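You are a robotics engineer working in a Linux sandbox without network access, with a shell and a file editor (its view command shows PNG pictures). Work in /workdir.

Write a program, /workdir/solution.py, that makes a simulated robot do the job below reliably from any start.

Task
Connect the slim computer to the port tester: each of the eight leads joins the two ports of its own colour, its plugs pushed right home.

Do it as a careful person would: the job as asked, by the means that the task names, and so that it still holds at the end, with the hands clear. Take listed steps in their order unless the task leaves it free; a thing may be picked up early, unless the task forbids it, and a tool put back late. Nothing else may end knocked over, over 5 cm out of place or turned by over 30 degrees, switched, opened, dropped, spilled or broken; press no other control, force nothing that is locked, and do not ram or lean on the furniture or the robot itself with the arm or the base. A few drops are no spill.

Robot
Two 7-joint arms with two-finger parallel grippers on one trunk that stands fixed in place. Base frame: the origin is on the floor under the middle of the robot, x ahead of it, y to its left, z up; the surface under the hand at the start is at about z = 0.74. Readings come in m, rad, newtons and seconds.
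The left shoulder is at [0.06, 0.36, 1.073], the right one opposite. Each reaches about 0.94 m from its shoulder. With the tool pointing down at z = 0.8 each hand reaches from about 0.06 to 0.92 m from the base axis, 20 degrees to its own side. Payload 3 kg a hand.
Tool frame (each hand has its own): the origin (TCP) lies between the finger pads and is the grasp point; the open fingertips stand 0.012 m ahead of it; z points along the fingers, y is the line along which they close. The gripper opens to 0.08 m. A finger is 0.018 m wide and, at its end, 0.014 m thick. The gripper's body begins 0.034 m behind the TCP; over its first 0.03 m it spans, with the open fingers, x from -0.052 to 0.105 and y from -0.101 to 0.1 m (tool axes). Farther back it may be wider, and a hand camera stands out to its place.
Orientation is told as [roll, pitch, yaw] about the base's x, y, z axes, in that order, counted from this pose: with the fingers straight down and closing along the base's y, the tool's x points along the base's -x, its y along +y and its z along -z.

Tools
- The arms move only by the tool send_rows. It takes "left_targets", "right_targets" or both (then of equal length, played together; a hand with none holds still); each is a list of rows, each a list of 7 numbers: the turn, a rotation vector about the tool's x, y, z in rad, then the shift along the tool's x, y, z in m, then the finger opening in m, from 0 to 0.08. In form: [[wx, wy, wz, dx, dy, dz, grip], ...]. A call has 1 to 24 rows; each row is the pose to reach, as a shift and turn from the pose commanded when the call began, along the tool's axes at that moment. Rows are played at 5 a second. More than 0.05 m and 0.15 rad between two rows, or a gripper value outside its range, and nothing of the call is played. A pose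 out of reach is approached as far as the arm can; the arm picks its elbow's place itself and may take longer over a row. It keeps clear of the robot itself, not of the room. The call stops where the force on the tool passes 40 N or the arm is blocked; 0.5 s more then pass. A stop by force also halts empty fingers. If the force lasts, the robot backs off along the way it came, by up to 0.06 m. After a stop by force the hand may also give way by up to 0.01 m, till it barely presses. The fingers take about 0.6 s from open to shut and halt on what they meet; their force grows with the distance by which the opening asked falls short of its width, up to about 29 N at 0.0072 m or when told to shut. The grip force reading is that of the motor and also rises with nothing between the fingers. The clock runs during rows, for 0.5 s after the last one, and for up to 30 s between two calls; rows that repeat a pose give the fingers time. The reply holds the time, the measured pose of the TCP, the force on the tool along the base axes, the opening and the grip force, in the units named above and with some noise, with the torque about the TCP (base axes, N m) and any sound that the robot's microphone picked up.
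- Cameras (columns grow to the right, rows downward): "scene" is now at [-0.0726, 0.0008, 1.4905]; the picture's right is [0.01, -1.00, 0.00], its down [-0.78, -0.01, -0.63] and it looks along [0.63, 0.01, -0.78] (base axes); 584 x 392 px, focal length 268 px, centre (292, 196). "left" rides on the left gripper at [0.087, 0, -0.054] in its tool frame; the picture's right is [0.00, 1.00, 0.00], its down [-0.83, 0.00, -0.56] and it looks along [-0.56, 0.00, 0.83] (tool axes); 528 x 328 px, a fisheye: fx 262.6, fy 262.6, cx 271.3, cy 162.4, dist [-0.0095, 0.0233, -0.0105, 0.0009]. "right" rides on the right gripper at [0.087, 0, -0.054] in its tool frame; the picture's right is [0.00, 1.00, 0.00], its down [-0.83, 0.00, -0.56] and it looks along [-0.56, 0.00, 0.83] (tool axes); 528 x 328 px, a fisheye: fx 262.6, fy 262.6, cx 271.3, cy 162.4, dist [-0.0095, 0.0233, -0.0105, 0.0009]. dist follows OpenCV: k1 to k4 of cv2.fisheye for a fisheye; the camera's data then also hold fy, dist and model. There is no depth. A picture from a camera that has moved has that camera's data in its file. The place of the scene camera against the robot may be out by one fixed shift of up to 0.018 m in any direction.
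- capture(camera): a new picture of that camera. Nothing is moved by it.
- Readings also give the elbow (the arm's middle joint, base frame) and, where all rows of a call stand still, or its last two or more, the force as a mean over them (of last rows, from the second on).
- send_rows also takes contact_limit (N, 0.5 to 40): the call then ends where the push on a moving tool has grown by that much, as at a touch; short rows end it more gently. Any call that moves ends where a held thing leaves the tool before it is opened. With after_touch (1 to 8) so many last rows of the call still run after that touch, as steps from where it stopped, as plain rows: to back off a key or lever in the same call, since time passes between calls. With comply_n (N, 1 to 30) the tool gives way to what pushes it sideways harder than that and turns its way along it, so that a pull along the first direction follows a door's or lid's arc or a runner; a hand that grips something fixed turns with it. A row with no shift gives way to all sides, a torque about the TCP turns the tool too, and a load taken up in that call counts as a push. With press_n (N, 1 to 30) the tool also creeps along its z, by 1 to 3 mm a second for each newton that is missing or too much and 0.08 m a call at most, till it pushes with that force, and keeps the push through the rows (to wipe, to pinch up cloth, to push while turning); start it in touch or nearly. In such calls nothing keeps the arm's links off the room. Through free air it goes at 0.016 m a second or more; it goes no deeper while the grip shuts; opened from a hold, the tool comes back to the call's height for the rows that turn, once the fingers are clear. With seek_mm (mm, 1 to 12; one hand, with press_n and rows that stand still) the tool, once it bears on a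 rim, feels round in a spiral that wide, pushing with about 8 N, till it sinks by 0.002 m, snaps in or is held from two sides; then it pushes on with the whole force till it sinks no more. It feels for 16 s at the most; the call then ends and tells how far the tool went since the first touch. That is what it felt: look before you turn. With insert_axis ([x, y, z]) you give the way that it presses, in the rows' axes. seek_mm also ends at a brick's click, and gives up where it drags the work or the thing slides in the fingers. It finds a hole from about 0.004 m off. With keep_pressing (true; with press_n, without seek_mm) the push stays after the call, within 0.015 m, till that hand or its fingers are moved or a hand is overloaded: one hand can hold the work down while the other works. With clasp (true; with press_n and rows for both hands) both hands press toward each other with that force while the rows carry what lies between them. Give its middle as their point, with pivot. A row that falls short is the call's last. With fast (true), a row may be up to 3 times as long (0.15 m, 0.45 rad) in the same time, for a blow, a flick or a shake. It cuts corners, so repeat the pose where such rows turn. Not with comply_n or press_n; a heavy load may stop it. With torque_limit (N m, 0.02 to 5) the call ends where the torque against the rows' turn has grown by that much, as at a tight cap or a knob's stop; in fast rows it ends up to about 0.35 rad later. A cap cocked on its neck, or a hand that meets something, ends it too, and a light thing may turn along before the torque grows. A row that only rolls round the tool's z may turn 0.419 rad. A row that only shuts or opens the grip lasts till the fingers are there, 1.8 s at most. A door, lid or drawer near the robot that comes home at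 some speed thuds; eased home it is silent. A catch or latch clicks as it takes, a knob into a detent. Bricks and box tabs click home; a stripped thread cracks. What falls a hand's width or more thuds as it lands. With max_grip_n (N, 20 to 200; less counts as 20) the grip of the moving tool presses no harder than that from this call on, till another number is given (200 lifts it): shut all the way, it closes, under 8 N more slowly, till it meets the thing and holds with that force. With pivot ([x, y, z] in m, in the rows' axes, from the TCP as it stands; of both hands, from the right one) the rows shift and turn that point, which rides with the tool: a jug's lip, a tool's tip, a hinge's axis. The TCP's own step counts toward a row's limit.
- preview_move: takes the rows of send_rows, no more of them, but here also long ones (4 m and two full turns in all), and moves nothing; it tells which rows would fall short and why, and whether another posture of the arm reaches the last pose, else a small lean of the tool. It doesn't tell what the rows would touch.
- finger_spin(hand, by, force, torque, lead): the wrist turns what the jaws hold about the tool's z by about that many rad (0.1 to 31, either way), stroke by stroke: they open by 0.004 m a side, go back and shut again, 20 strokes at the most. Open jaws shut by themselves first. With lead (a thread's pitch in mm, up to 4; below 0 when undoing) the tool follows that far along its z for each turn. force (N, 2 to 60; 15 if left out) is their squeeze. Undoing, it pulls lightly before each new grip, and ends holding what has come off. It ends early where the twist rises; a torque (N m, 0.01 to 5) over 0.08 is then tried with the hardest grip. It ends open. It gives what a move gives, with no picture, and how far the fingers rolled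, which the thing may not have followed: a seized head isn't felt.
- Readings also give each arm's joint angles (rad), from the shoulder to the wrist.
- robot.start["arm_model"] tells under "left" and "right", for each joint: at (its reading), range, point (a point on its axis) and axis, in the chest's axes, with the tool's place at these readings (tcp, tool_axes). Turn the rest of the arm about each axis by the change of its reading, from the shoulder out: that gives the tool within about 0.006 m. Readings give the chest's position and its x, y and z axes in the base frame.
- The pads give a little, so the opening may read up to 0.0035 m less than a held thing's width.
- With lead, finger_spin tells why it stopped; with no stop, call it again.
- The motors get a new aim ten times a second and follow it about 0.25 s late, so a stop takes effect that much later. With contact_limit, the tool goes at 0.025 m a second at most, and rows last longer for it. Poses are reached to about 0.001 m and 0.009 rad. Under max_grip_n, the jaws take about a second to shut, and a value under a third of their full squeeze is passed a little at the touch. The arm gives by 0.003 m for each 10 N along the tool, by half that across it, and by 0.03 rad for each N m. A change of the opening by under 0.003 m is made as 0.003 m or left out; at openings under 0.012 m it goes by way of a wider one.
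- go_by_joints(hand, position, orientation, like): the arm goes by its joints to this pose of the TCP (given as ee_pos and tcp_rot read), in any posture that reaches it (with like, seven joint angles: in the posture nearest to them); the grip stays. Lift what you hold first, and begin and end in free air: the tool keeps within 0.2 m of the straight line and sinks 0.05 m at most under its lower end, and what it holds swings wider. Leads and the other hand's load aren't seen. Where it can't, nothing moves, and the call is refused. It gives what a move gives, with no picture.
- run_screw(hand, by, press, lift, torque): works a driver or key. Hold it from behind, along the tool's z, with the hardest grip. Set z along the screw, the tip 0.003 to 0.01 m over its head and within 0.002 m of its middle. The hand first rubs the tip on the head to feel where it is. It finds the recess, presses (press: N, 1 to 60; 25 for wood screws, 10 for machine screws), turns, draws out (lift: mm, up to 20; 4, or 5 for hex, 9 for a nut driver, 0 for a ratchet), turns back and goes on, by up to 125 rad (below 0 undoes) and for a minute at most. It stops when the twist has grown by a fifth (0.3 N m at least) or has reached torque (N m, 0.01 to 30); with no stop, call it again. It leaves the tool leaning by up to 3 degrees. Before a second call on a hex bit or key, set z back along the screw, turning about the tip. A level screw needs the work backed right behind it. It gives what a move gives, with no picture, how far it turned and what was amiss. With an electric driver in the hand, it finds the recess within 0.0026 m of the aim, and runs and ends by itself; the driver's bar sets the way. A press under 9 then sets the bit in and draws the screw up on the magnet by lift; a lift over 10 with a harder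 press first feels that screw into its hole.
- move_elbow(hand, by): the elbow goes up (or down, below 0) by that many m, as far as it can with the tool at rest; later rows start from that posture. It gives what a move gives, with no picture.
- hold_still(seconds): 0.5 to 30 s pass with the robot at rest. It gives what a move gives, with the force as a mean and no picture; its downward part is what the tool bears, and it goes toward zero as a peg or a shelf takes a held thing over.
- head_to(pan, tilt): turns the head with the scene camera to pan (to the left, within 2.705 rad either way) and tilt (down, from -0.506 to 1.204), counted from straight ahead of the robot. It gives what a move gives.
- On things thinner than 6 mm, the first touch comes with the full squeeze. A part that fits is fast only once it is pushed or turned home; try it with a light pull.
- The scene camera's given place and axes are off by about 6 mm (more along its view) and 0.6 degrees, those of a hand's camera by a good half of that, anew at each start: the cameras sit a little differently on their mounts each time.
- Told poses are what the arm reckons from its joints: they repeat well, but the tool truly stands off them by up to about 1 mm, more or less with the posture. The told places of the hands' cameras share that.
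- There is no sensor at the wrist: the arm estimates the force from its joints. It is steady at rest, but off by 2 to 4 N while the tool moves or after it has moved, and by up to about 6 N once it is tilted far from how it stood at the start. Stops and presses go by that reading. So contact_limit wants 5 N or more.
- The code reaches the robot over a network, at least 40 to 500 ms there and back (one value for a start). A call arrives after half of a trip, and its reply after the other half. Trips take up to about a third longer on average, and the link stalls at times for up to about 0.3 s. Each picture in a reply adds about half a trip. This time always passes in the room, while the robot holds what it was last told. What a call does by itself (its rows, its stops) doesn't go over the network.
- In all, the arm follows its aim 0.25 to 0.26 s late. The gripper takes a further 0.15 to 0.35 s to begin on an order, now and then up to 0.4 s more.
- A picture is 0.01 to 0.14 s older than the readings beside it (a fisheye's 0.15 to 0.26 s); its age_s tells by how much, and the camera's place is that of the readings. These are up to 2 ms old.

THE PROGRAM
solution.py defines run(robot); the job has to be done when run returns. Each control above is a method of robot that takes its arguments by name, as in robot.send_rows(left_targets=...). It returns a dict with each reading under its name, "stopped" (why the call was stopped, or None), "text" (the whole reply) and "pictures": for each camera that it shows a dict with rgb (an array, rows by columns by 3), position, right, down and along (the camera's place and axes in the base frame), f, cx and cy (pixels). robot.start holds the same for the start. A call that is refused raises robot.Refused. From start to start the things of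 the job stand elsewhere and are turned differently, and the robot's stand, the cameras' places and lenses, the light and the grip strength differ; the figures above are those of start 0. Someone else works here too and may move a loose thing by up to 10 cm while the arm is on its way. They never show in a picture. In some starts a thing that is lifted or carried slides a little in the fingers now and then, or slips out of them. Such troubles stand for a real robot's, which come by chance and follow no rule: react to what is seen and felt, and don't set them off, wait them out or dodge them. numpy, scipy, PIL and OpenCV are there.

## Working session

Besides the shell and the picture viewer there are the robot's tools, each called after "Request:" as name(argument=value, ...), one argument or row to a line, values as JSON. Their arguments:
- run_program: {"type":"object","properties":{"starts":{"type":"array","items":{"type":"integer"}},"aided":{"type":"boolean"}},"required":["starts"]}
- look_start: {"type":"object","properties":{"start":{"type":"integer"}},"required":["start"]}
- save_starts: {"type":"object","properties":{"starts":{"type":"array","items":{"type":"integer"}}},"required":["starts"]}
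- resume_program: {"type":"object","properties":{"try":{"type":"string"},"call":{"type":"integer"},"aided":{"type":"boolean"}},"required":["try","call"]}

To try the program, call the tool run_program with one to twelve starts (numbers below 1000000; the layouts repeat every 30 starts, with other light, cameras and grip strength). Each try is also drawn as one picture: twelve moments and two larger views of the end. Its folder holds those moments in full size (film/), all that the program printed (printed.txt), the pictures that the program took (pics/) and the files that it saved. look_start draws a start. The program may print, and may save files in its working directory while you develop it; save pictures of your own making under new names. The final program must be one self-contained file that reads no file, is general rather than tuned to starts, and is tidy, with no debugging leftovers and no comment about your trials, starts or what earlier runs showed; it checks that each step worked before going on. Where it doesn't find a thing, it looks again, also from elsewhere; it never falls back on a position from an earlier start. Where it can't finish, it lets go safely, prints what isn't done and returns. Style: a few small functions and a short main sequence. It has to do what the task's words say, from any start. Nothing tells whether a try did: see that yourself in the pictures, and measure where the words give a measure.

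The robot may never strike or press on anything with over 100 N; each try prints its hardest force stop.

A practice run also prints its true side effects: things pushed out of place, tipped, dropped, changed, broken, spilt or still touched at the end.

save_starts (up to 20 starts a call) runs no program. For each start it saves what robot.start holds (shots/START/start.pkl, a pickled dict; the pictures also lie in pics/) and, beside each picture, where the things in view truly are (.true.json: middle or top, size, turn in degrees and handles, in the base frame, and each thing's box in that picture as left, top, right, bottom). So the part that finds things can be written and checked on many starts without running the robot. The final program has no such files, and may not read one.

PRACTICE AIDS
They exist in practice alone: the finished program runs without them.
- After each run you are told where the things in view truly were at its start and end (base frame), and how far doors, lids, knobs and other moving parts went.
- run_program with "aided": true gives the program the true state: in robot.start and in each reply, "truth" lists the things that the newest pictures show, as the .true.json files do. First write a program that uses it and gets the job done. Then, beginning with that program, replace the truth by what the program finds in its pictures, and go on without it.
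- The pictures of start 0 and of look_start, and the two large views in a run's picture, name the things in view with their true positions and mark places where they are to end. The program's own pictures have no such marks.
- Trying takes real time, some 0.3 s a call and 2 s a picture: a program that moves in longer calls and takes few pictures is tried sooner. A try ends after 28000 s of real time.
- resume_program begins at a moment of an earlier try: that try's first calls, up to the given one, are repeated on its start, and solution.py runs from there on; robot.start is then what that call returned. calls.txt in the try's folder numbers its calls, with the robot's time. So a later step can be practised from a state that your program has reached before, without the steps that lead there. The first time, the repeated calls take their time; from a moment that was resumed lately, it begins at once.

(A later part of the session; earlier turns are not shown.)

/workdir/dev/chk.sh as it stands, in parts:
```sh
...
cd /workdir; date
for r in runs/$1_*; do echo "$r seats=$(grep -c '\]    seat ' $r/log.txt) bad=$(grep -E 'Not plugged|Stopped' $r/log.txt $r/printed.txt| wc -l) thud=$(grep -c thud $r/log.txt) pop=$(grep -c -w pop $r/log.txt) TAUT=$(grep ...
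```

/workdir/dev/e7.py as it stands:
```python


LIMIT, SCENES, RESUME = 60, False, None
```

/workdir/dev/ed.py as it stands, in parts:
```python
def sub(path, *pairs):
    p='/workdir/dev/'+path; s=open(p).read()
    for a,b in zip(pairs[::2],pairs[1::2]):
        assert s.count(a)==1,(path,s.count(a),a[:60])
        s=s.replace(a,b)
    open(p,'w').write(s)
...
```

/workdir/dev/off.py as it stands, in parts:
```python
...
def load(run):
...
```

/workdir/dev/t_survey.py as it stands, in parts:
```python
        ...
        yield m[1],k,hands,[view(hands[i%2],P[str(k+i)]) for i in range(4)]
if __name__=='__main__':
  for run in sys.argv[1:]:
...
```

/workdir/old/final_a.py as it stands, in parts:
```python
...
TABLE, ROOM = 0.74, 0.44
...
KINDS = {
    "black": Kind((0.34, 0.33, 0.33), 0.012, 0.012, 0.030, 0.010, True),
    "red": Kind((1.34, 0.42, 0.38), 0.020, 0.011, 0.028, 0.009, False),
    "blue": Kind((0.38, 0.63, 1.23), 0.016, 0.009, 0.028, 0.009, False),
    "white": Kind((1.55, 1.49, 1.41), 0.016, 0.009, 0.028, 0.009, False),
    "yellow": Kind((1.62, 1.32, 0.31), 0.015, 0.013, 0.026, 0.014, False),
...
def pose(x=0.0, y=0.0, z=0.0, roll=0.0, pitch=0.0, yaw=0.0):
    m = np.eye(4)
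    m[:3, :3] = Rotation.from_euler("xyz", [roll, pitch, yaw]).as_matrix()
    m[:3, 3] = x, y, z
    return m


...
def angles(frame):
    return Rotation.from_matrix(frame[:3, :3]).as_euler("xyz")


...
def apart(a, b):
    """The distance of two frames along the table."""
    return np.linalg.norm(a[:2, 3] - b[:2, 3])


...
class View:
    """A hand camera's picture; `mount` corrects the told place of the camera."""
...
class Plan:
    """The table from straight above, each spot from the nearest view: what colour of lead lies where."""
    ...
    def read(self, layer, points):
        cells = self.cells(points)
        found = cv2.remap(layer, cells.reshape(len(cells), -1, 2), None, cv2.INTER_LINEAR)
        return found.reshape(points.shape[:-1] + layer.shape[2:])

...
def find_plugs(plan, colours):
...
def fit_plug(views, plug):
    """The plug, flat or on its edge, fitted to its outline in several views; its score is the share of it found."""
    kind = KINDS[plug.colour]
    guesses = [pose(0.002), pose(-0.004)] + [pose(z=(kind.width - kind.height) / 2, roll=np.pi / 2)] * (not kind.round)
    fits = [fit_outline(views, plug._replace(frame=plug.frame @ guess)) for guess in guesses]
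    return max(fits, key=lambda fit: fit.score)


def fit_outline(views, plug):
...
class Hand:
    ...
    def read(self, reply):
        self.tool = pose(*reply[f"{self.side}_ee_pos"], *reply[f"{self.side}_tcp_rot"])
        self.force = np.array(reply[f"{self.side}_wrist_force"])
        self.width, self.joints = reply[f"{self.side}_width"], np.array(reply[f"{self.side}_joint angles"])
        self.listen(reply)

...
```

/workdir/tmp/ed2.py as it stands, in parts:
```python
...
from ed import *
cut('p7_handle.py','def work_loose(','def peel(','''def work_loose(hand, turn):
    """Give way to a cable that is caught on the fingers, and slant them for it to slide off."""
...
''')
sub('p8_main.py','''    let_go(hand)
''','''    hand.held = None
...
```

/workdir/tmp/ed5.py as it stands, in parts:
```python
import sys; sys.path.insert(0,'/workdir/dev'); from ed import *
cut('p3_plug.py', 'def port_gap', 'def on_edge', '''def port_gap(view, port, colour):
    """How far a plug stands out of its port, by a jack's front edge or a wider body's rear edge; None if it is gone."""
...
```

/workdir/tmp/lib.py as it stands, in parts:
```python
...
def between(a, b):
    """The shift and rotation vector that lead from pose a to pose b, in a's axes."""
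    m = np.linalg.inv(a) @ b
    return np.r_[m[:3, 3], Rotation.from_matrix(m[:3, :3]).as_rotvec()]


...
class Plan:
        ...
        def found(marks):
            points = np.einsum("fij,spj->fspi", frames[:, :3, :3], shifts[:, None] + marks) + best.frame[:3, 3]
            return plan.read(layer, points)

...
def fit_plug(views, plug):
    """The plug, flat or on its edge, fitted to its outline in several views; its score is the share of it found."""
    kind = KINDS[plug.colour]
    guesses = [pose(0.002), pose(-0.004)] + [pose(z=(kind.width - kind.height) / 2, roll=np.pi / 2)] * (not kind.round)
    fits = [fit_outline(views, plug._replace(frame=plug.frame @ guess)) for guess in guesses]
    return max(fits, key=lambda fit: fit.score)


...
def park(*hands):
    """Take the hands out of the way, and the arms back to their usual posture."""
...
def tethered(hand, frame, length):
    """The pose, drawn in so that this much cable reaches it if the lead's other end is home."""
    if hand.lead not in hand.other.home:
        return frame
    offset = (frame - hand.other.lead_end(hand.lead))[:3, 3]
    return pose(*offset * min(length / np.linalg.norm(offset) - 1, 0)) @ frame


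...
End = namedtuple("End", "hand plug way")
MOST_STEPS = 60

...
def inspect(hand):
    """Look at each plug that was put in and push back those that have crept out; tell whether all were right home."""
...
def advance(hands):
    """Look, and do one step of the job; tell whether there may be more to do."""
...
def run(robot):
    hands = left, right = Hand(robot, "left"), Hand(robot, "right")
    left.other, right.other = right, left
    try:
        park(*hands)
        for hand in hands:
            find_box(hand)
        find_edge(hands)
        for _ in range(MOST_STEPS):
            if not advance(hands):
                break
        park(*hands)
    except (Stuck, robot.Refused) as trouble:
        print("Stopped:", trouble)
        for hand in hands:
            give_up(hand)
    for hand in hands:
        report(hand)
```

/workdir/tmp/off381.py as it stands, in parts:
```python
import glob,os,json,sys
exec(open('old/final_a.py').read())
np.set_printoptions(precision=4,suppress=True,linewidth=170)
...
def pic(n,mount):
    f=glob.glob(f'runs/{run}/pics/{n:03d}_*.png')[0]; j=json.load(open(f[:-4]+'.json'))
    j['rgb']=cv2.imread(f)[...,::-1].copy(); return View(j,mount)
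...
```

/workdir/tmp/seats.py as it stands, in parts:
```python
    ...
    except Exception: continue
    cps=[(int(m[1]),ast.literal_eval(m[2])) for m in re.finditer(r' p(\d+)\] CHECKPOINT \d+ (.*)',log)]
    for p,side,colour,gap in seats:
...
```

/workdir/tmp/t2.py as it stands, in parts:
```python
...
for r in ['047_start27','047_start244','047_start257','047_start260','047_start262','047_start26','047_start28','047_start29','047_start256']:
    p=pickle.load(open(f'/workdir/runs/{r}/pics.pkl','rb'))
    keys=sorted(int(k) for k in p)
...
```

View /workdir/tmp/a.png

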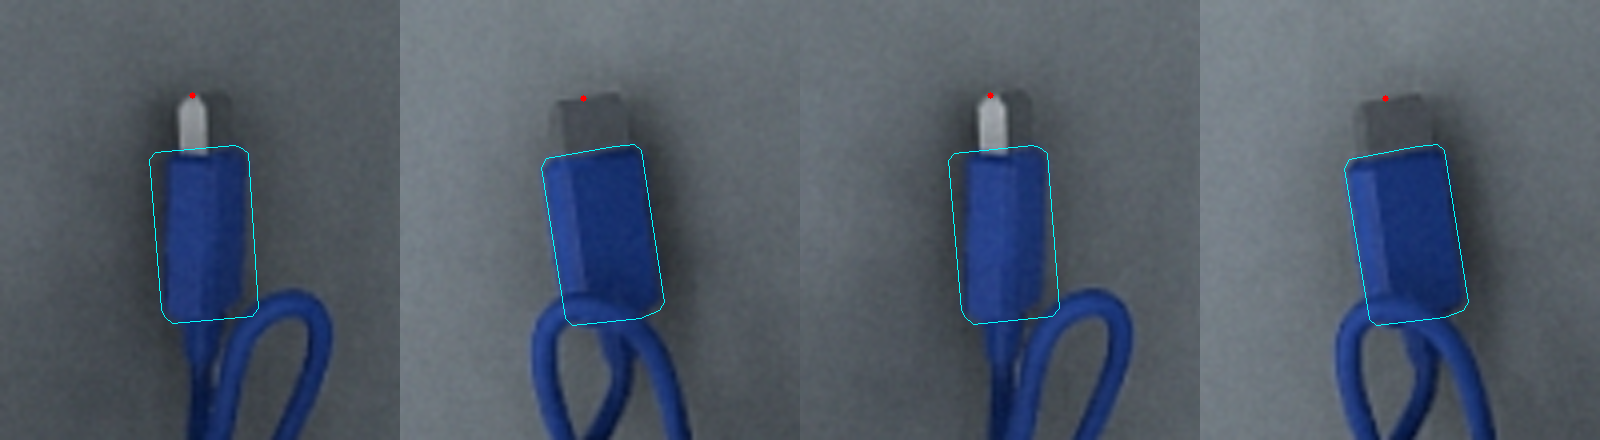

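```bash
cd /workdir; nproc; grep -m3 -E " fit |CHECKPOINT" runs/055_start351/log.txt | cut -c1-400; cat > tmp/t45.py <<'E'
import glob,os,json,sys,re,pickle,ast
from multiprocessing import Pool
exec(open('old/final_a.py').read())
np.set_printoptions(precision=3,suppress=True,linewidth=170)
def one(run):
    out=[]
    P=pickle.load(open(run+'/pics.pkl','rb')); L=open(run+'/log.txt').read().splitlines()
    cp=next(l for l in L if 'CHECKPOINT' in l); st=ast.literal_eval(cp[cp.index('[('):])
    mounts=dict(zip(('left','right'),(np.array(s[0]) for s in st)))
    for l in L:
        m=re.match(r'\[\d+ t=\d+ p(\d+)\] fit (\w+) (\S+) \[(.*?)\] \[(.*?)\]',l)
        if not m: continue
        n,c=int(m[1]),m[2]; kind=KINDS[c]
        if kind.round: continue
        p=[float(x) for x in m[4].split()]; a=[float(x) for x in m[5].split()]
        views=[View(P[str(i)],mounts[P[str(i)]['side']]) for i in (n-2,n-1)]
        plan=Plan(views,pose(0.2),pose(*p,yaw=a[2]),(-0.08,0.05),(-0.05,0.05),0.0007)
        q=[x for x in find_plugs(plan,[c]) if apart(x.frame,pose(*p))<0.03]
        if not q: continue
        plug=max(q,key=lambda x:x.score)
        old=fit_plug(views,plug)
        z=(kind.width+kind.height)*0.354-kind.height/2
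        new=max((fit_outline(views,plug._replace(frame=plug.frame@pose(z=z,roll=r))) for r in (-0.8,0.8)),key=lambda f:f.score)
        out.append((os.path.basename(run),n,c,round(old.score,2),round(new.score,2),angles(old.frame),angles(new.frame),(new.frame-old.frame)[:3,3]*1000))
    return out
if __name__=='__main__':
    runs=sorted(glob.glob('runs/05[345]_*'))
    with Pool(4) as pool: R=sum(pool.map(one,runs),[])
    print(len(R)); d=np.array([r[4]-r[3] for r in R]); print(np.percentile(d,[1,10,50,90,99]))
    for r in R:
        if r[4]>r[3]-0.03 or r[3]<0.72: print(*r)
E
OMP_NUM_THREADS=1 timeout 550 python3 tmp/t45.py
cat >> tmp/off381.py <<'E'
views=[pic(n,mount) for n in (1069,1071)]
plan=Plan(views,edge,pose(0.385,0.215,TABLE),(-0.1,0.1),(-0.08,0.08),0.0007)
p=max(find_plugs(plan,['blue']),key=lambda p:p.score); kind=KINDS['blue']
for r in (-0.8,0.8):
    f=fit_outline(views,p._replace(frame=p.frame@pose(z=(kind.width+kind.height)*0.354-kind.height/2,roll=r))); print('half',f.frame[:3,3],angles(f.frame),f.score)
E
python3 tmp/off381.py | tail -2
```

```text
2
[74 t=120 p32] fit blue 0.9 [0.6963 0.2934 0.7437] [-0.0066  0.0182  1.4674] 1.0 [-0.8 -0.3]
[95 t=166 p34] CHECKPOINT 95 [([0.001245, 0.002353, 0.004224, -0.001354, 8.1e-05, 0.001235], [0.673468, 0.074761, 0.785082, -0.004571, 0.020519, -0.009283], ['black', 'red', 'blue', 'white', 'yellow', 'green', 'pink', 'orange'], []), ([0.003537, -0.000242, -0.002672, -0.001205, 0.001715, 0.010969], [0.669154, -0.229978, 0.785297, -0.000402, 0.022014, 0.038158], ['blue', 'black', 'yellow', 'red', '
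[106 t=182 p40] fit green 0.82 [ 0.6865 -0.449   0.7447] [-0.0001  0.0119 -1.4988] 0.9 [-0.3  0.1]
312
[-0.337 -0.12  -0.05   0.03   0.06 ]
053_start330 54 yellow 0.89 0.88 [ 0.005  0.006 -1.524] [ 0.679 -0.021 -1.528] [-0.055  0.075  1.182]
053_start330 124 white 0.87 0.88 [-0.146  0.02  -1.551] [-0.456 -0.024 -1.55 ] [0.067 0.143 1.226]
053_start331 88 white 0.83 0.87 [0.024 0.006 1.582] [-0.466 -0.04   1.578] [ 0.061 -0.242  1.038]
053_start332 24 yellow 0.88 0.87 [-0.018  0.003 -1.568] [-0.686 -0.032 -1.573] [-0.073  0.03   1.221]
053_start332 36 yellow 0.87 0.88 [0.266 0.008 1.393] [0.422 0.006 1.394] [-0.219 -0.082  0.709]
053_start332 42 blue 0.83 0.86 [0.052 0.01  1.148] [ 0.39  -0.025  1.145] [-0.147 -0.343  0.979]
053_start332 118 white 0.87 0.89 [ 0.226 -0.007  1.614] [-0.493 -0.099  1.595] [ 0.268 -0.045  1.959]
053_start332 120 white 0.88 0.89 [-0.187 -0.008 -1.518] [-0.431 -0.008 -1.521] [-0.046  0.106  0.678]
053_start333 36 yellow 0.89 0.88 [0.011 0.001 1.612] [ 0.701 -0.038  1.611] [ 0.037 -0.048  1.283]
053_start333 54 yellow 0.85 0.84 [0.109 0.032 1.493] [ 0.586 -0.021  1.49 ] [-0.019 -0.062  1.419]
053_start333 56 yellow 0.87 0.87 [ 0.022  0.001 -1.602] [ 0.644 -0.03  -1.61 ] [-0.069  0.074  1.193]
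053_start333 130 white 0.82 0.88 [ 0.079 -0.035  1.657] [ 0.387 -0.067  1.651] [ 0.085 -0.307  0.961]
053_start333 132 white 0.85 0.88 [-0.129 -0.    -1.548] [-0.32  -0.016 -1.552] [0.016 0.184 0.366]
053_start334 142 yellow 0.89 0.87 [-0.023  0.018 -1.561] [-0.66  -0.022 -1.563] [-0.076  0.059  1.288]
053_start334 144 yellow 0.87 0.86 [0.03  0.022 1.561] [ 0.647 -0.024  1.557] [ 0.065 -0.025  1.356]
053_start334 152 white 0.87 0.88 [ 0.098 -0.004 -1.558] [ 0.329 -0.027 -1.563] [-0.111  0.158  0.482]
053_start334 154 white 0.83 0.87 [0.007 0.033 1.573] [-0.436 -0.018  1.574] [-0.034 -0.22   1.226]
053_start335 138 white 0.8 0.86 [ 0.045  0.008 -1.493] [ 0.409 -0.045 -1.499] [-0.083  0.106  1.267]
053_start336 44 yellow 0.88 0.86 [-0.003  0.016 -1.005] [-0.698 -0.024 -1.012] [-0.113 -0.002  1.273]
053_start336 110 white 0.84 0.89 [ 0.046  0.038 -1.588] [ 0.418 -0.016 -1.592] [-0.026  0.269  1.223]
053_start336 112 white 0.81 0.88 [0.045 0.011 1.597] [-0.449 -0.041  1.588] [ 0.11  -0.242  1.117]
053_start337 95 yellow 0.89 0.88 [ 0.003  0.008 -1.781] [-0.665 -0.021 -1.781] [-0.03   0.038  1.234]
053_start337 125 white 0.85 0.89 [ 0.086  0.023 -1.565] [ 0.42  -0.022 -1.563] [0.051 0.205 1.074]
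053_start337 127 white 0.85 0.88 [0.221 0.015 1.566] [ 0.393 -0.005  1.569] [-0.12  -0.172  0.772]
053_start338 72 yellow 0.89 0.87 [-0.006  0.009  1.254] [ 0.652 -0.031  1.258] [-0.136 -0.089  1.307]
053_start338 102 yellow 0.88 0.87 [-0.002  0.014 -1.251] [-0.693 -0.019 -1.253] [-0.042  0.048  1.244]
053_start338 150 white 0.83 0.87 [ 0.044 -0.    -1.659] [ 0.379 -0.041 -1.669] [-0.084  0.24   1.113]
053_start338 152 white 0.79 0.84 [ 0.082 -0.022  1.494] [-0.487 -0.043  1.495] [-0.056 -0.13   0.698]
053_start349 137 white 0.84 0.89 [ 0.094  0.032 -1.692] [ 0.397 -0.004 -1.692] [0.069 0.28  1.005]
053_start349 139 white 0.8 0.86 [-0.029  0.013  1.229] [-0.416 -0.026  1.223] [ 0.018 -0.21   0.944]
053_start349 148 blue 0.77 0.82 [-0.027  0.058  1.507] [-0.481  0.007  1.515] [-0.161 -0.16   1.225]
054_start339 38 yellow 0.84 0.81 [0.109 0.039 1.582] [-0.789 -0.028  1.583] [-0.116  0.038  1.695]
054_start339 90 yellow 0.87 0.87 [ 0.01   0.018 -1.547] [ 0.666 -0.016 -1.547] [0.025 0.051 1.212]
054_start339 138 white 0.86 0.9 [ 0.175 -0.003  1.601] [-0.513 -0.041  1.598] [-0.021 -0.224  0.955]
054_start339 140 white 0.84 0.87 [ 0.069  0.007 -1.513] [ 0.36   0.004 -1.51 ] [0.051 0.158 0.526]
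054_start340 43 blue 0.55 0.42 [0.002 0.194 0.155] [-0.435  0.114  0.123] [-0.746 -0.454  1.433]
054_start340 60 blue 0.6 0.26 [-0.019  0.353  0.925] [0.469 0.369 0.894] [ 5.414  6.642 -2.253]
054_start340 78 blue 0.62 0.59 [-0.018  0.472  0.572] [0.337 0.571 0.528] [-0.163 -0.707 -0.609]
054_start340 97 yellow 0.87 0.87 [0.103 0.027 1.617] [-0.729 -0.024  1.618] [ 0.018 -0.028  1.006]
054_start340 99 yellow 0.89 0.87 [-0.025  0.004 -1.275] [ 0.723 -0.04  -1.28 ] [-0.09  -0.02   1.331]
054_start340 117 white 0.86 0.85 [0.199 0.021 1.862] [-0.439 -0.068  1.843] [0.313 0.033 1.975]
054_start340 119 white 0.88 0.87 [-0.075  0.025 -1.56 ] [ 0.319 -0.04  -1.554] [0.161 0.123 1.843]
054_start341 50 blue 0.88 0.87 [0.143 0.036 1.43 ] [0.395 0.002 1.429] [-0.077 -0.226  0.948]
054_start341 97 blue 0.86 0.84 [-0.179  0.033  1.29 ] [-0.41   0.008  1.297] [-0.059 -0.216  0.853]
054_start341 117 white 0.83 0.89 [ 0.027 -0.014  1.324] [ 0.424 -0.049  1.324] [-0.074 -0.227  0.908]
054_start341 142 yellow 0.89 0.87 [ 0.001  0.015 -1.558] [-0.698 -0.014 -1.564] [-0.094  0.05   1.143]
054_start342 93 yellow 0.88 0.87 [0.012 0.033 1.417] [ 0.647 -0.018  1.412] [ 0.053 -0.053  1.359]
054_start342 123 white 0.86 0.9 [-0.007  0.028  1.629] [ 0.423 -0.014  1.633] [-0.031 -0.26   1.091]
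054_start342 125 white 0.85 0.9 [-0.011  0.036 -1.51 ] [ 0.434 -0.002 -1.507] [0.031 0.113 1.017]
054_start343 30 blue 0.84 0.84 [0.153 0.028 1.614] [ 0.373 -0.001  1.615] [-0.066 -0.273  0.838]
054_start343 102 white 0.88 0.91 [0.174 0.047 1.526] [0.309 0.01  1.528] [-0.003 -0.127  0.699]
054_start343 104 white 0.84 0.88 [-0.095 -0.013 -1.794] [ 0.472 -0.058 -1.787] [0.12  0.165 0.984]
054_start343 124 yellow 0.83 0.81 [ 1.482 -0.049 -1.612] [-0.554 -0.028 -1.618] [-0.161  0.013  0.628]
054_start343 148 yellow 0.88 0.87 [-0.005  0.012 -1.576] [-0.697 -0.019 -1.58 ] [-0.044  0.081  1.176]
054_start344 48 yellow 0.89 0.87 [-0.007  0.016 -0.992] [-0.691 -0.019 -0.991] [-0.003  0.067  1.232]
054_start344 110 white 0.82 0.87 [0.003 0.015 1.554] [-0.432 -0.029  1.551] [ 0.028 -0.271  1.036]
054_start344 112 white 0.82 0.85 [-0.026  0.027 -1.587] [ 0.432 -0.015 -1.583] [0.04  0.074 1.066]
054_start345 99 yellow 0.88 0.86 [ 0.015  0.021 -1.568] [ 0.68  -0.022 -1.57 ] [-0.023  0.015  1.353]
054_start345 139 white 0.89 0.89 [ 0.015  0.008 -1.545] [ 0.396 -0.02  -1.545] [0.01  0.101 0.986]
054_start346 114 blue 0.71 0.69 [-0.     0.005  1.618] [-0.488 -0.044  1.616] [ 0.006 -0.199  1.216]
054_start346 157 blue 0.62 0.5 [-0.058  0.342 -0.377] [-0.484  0.244 -0.392] [-0.473  0.191  1.567]
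054_start346 187 blue 0.88 0.86 [-0.039  0.023 -0.997] [-0.362 -0.002 -1.001] [-0.208  0.118  0.894]
054_start346 227 white 0.82 0.84 [0.077 0.037 1.555] [0.422 0.005 1.553] [ 0.025 -0.146  0.923]
054_start346 229 white 0.87 0.86 [ 0.075 -0.002 -1.591] [ 0.393 -0.028 -1.588] [0.065 0.16  0.899]
054_start347 95 white 0.85 0.86 [0.058 0.022 1.594] [-0.443 -0.023  1.594] [-0.014 -0.237  1.149]
054_start347 107 yellow 0.87 0.86 [ 0.003  0.02  -1.578] [ 0.679 -0.009 -1.578] [ 0.018 -0.013  1.145]
054_start348 108 white 0.86 0.89 [ 0.098  0.013 -1.606] [ 0.418 -0.03  -1.605] [0.041 0.213 1.11 ]
054_start348 110 white 0.81 0.86 [0.119 0.013 1.543] [ 0.421 -0.021  1.545] [-0.072 -0.194  0.867]
054_start348 133 yellow 0.87 0.86 [ 0.006  0.023 -1.582] [ 0.697 -0.021 -1.584] [-0.049  0.038  1.335]
054_start348 142 yellow 0.63 0.52 [0.017 0.375 1.163] [-0.652  0.357  1.161] [0.23  0.068 1.666]
054_start348 148 yellow 0.65 0.52 [0.005 0.377 1.151] [-0.663  0.336  1.161] [0.171 0.16  1.873]
055_start350 76 blue 0.85 0.87 [ 0.008 -0.004 -1.627] [-0.445 -0.045 -1.63 ] [-0.018  0.276  0.959]
055_start350 88 yellow 0.87 0.85 [0.007 0.018 1.563] [ 0.638 -0.029  1.563] [-0.035 -0.084  1.366]
055_start350 90 yellow 0.88 0.86 [ 0.005  0.02  -1.509] [-0.702 -0.019 -1.511] [-0.015  0.005  1.279]
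055_start350 130 white 0.82 0.88 [-0.023  0.019 -1.554] [ 0.433 -0.013 -1.553] [0.018 0.344 0.902]
055_start350 132 white 0.88 0.9 [ 0.143 -0.015  1.58 ] [-0.462 -0.054  1.574] [ 0.012 -0.088  1.061]
055_start351 94 yellow 0.72 0.74 [-0.007 -0.001  1.445] [ 0.717 -0.031  1.421] [ 0.413 -0.102  1.2  ]
055_start351 139 white 0.87 0.88 [ 0.099  0.043 -1.817] [-0.49  -0.007 -1.821] [0.06  0.176 1.132]
055_start352 115 yellow 0.86 0.86 [-0.004  0.018  1.577] [ 0.65  -0.031  1.578] [ 0.002 -0.037  1.337]
055_start352 117 yellow 0.88 0.86 [ 0.009  0.014 -1.53 ] [ 0.686 -0.023 -1.538] [-0.129  0.008  1.31 ]
055_start352 129 blue 0.84 0.87 [-0.079  0.002  1.548] [ 0.487 -0.035  1.549] [ 0.022 -0.29   0.965]
055_start352 195 white 0.85 0.89 [0.058 0.022 1.518] [ 0.413 -0.016  1.518] [-0.045 -0.249  1.017]
055_start352 197 white 0.84 0.86 [ 0.007  0.02  -1.612] [-0.424  0.004 -1.612] [0.001 0.092 0.678]
055_start353 54 blue 0.87 0.86 [0.055 0.021 1.577] [-0.465 -0.024  1.578] [-0.011 -0.272  1.015]
055_start353 160 white 0.83 0.88 [0.011 0.008 1.564] [-0.429 -0.041  1.562] [ 0.001 -0.192  1.132]
055_start353 162 white 0.82 0.88 [ 0.01   0.014 -1.613] [ 0.411 -0.03  -1.616] [-0.004  0.153  1.094]
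055_start354 65 yellow 0.86 0.85 [0.085 0.06  1.626] [0.606 0.01  1.616] [ 0.062 -0.002  1.508]
055_start354 133 white 0.85 0.89 [ 0.1   -0.012  1.452] [-0.451 -0.059  1.446] [ 0.035 -0.179  1.048]
055_start354 135 white 0.86 0.89 [ 0.153  0.025 -1.463] [ 0.361 -0.016 -1.467] [-0.033  0.206  1.155]
055_start355 71 yellow 0.84 0.87 [0.    0.035 2.026] [-0.69   0.048  2.015] [-0.     0.177  0.788]
055_start355 123 white 0.87 0.88 [0.065 0.029 1.733] [ 0.405 -0.     1.728] [ 0.081 -0.221  0.948]
055_start356 120 yellow 0.88 0.87 [0.005 0.029 1.592] [-0.732 -0.023  1.597] [-0.138 -0.07   1.575]
055_start356 128 white 0.83 0.85 [ 0.012  0.006 -1.519] [ 0.43  -0.032 -1.518] [0.011 0.142 1.05 ]
055_start356 130 white 0.83 0.88 [0.088 0.018 1.615] [ 0.39  -0.019  1.61 ] [ 0.025 -0.195  0.971]
055_start356 168 white 0.62 0.91 [1.365 0.004 1.368] [ 0.827 -0.002  1.357] [0.377 0.374 0.956]
055_start356 174 white 0.58 0.91 [0.085 0.011 1.358] [0.832 0.003 1.355] [ 1.076 -0.752  3.55 ]
055_start356 181 white 0.88 0.86 [0.303 0.366 1.245] [0.478 0.365 1.25 ] [-0.243 -0.063  0.335]
055_start357 116 yellow 0.88 0.86 [ 0.019  0.009 -1.629] [ 0.608 -0.025 -1.632] [0.001 0.027 1.29 ]
055_start358 78 white 0.84 0.89 [ 0.003 -0.001  1.645] [ 0.441 -0.037  1.643] [ 0.06  -0.236  0.953]
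055_start358 80 white 0.88 0.88 [ 0.109  0.042 -1.52 ] [ 0.372  0.009 -1.518] [0.048 0.185 0.994]
055_start358 90 yellow 0.87 0.87 [ 0.028  0.025 -1.558] [ 0.661 -0.002 -1.558] [-0.002  0.033  1.115]
055_start359 30 blue 0.86 0.86 [ 0.047 -0.023  1.489] [-0.47  -0.07   1.487] [ 0.003 -0.32   1.033]
055_start359 121 white 0.79 0.81 [0.191 0.014 1.686] [-0.454 -0.026  1.68 ] [ 0.11  -0.026  1.172]
055_start359 123 white 0.84 0.89 [ 0.101 -0.014 -1.48 ] [ 0.395 -0.048 -1.478] [0.022 0.255 1.003]
half [0.3947 0.1744 0.7486] [-0.3588  0.0193  3.1319] 0.5838016700078313
half [0.3946 0.1743 0.7474] [0.7917 0.0099 3.1164] 0.800354192223216
```

```bash
cd /workdir; mkdir -p old/v16b && cp dev/p[0-9]_*.py old/v16b/; python3 - <<'E'
import sys; sys.path.insert(0,'/workdir/dev')
from ed import *
sub('p3_plug.py','''    """The plug, flat or on its edge, fitted to its outline in several views; its score is the share of it found."""
    kind = KINDS[plug.colour]
    guesses = [pose(0.002), pose(-0.004)] + [pose(z=(kind.width - kind.height) / 2, roll=np.pi / 2)] * (not kind.round)
    fits = [fit_outline(views, plug._replace(frame=plug.frame @ guess)) for guess in guesses]
    return max(fits, key=lambda fit: fit.score)
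''','''    """The plug fitted to its outline in several views; its score is the share of the outline that is found.

    It is taken to lie flat or on its edge, unless it fits far better propped up halfway between.
    """
    def best_fit(*guesses):
        fits = (fit_outline(views, plug._replace(frame=plug.frame @ guess)) for guess in guesses)
        return max(fits, key=lambda fit: fit.score)

    kind = KINDS[plug.colour]
    if kind.round:
        return best_fit(pose(0.002), pose(-0.004))
    lying = best_fit(pose(0.002), pose(-0.004), pose(z=(kind.width - kind.height) / 2, roll=np.pi / 2))
    propped = best_fit(*(pose(z=0.35 * kind.width - 0.15 * kind.height, roll=roll) for roll in (-0.8, 0.8)))
    return propped if propped.score > lying.score + 0.12 else lying
''')
sub('p7_handle.py','''    """The pose, drawn in so that this much cable reaches it if the lead's other end is home."""
    if hand.lead not in hand.other.home:
        return frame
''','''    """The pose, drawn in so that this much cable reaches it; once loops hang, the other end must not be dragged."""
    if not (hand.home or hand.other.home):
        return frame
''')
sub('p8_main.py','MOST_STEPS = 60','MOST_STEPS = 90')
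sub('p8_main.py','''        for _ in range(MOST_STEPS):
            if not advance(hands):
                break
        park(*hands)
''','''        if all(advance(hands) for _ in range(MOST_STEPS)):
            for hand in hands:
                inspect(hand)
        park(*hands)
''')
E
sed -i 's/LIMIT, SCENES, RESUME = 60/LIMIT, SCENES, RESUME = 90/' dev/e7.py; dev/mk.sh e7; diff <(grep -v '# dbg$' tmp/lib.py) old/final_a.py; cat dev/chk.sh; for r in runs/05[345]_*; do echo -n "$(basename $r):$(grep -c CHECKPOINT $r/log.txt)/$(grep -c 'JOB.* tug' $r/log.txt) "; done; echo; for r in runs/05[678]_*; do echo -n "$(basename $r):$(wc -l < $r/calls.txt) "; done
```

```text
474,481c474
<     """The plug fitted to its outline in several views; its score is the share of the outline that is found.
< 
<     It is taken to lie flat or on its edge, unless it fits far better propped up halfway between.
<     """
<     def best_fit(*guesses):
<         fits = (fit_outline(views, plug._replace(frame=plug.frame @ guess)) for guess in guesses)
<         return max(fits, key=lambda fit: fit.score)
< 
---
>     """The plug, flat or on its edge, fitted to its outline in several views; its score is the share of it found."""
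483,487c476,478
<     if kind.round:
<         return best_fit(pose(0.002), pose(-0.004))
<     lying = best_fit(pose(0.002), pose(-0.004), pose(z=(kind.width - kind.height) / 2, roll=np.pi / 2))
<     propped = best_fit(*(pose(z=0.35 * kind.width - 0.15 * kind.height, roll=roll) for roll in (-0.8, 0.8)))
<     return propped if propped.score > lying.score + 0.12 else lying
---
>     guesses = [pose(0.002), pose(-0.004)] + [pose(z=(kind.width - kind.height) / 2, roll=np.pi / 2)] * (not kind.round)
>     fits = [fit_outline(views, plug._replace(frame=plug.frame @ guess)) for guess in guesses]
>     return max(fits, key=lambda fit: fit.score)
1211,1212c1202,1203
<     """The pose, drawn in so that this much cable reaches it; once loops hang, the other end must not be dragged."""
<     if not (hand.home or hand.other.home):
---
>     """The pose, drawn in so that this much cable reaches it if the lead's other end is home."""
>     if hand.lead not in hand.other.home:
1402c1393
< MOST_STEPS = 90
---
> MOST_STEPS = 60
1585,1587c1576,1578
<         if all(advance(hands) for _ in range(MOST_STEPS)):
<             for hand in hands:
<                 inspect(hand)
---
>         for _ in range(MOST_STEPS):
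>             if not advance(hands):
>                 break
#!/bin/bash
cd /workdir; date
for r in runs/$1_*; do echo "$r seats=$(grep -c '\]    seat ' $r/log.txt) bad=$(grep -E 'Not plugged|Stopped' $r/log.txt $r/printed.txt| wc -l) thud=$(grep -c thud $r/log.txt) pop=$(grep -c -w pop $r/log.txt) TAUT=$(grep -c TAUT $r/log.txt) CAUGHT=$(grep -c CAUGHT $r/log.txt) PRESS=$(grep -c PRESS $r/log.txt) jobs=$(grep -c JOB $r/log.txt) maxgap=$(grep ' seat ' $r/log.txt | tail -16 | awk '{print $7}' | sort -g | tail -1)"; done
053_start330:12/0 053_start331:12/1 053_start332:13/0 053_start333:13/0 053_start334:17/0 053_start335:16/0 053_start336:13/0 053_start337:14/0 053_start338:18/0 053_start349:26/2 054_start339:16/0 054_start340:13/0 054_start341:15/0 054_start342:14/0 054_start343:15/0 054_start344:12/0 054_start345:14/0 054_start346:24/4 054_start347:16/0 054_start348:17/0 055_start350:14/0 055_start351:14/0 055_start352:14/0 055_start353:18/1 055_start354:15/0 055_start355:13/0 055_start356:22/2 055_start357:15/0 055_start358:10/0 055_start359:12/0 
056_start360:1025 056_start361:1209 056_start362:894 056_start363:815 056_start364:1140 056_start365:756 056_start366:972 056_start367:797 056_start368:873 056_start369:842 057_start370:770 057_start371:885 057_start372:843 057_start373:791 057_start374:740 057_start375:828 057_start376:1038 057_start377:758 057_start378:736 057_start379:807 058_start380:782 058_start381:2258 058_start382:1217 058_start383:935 058_start384:829 058_start385:854 058_start386:784 058_start387:843 058_start388:741 058_start389:852 
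```

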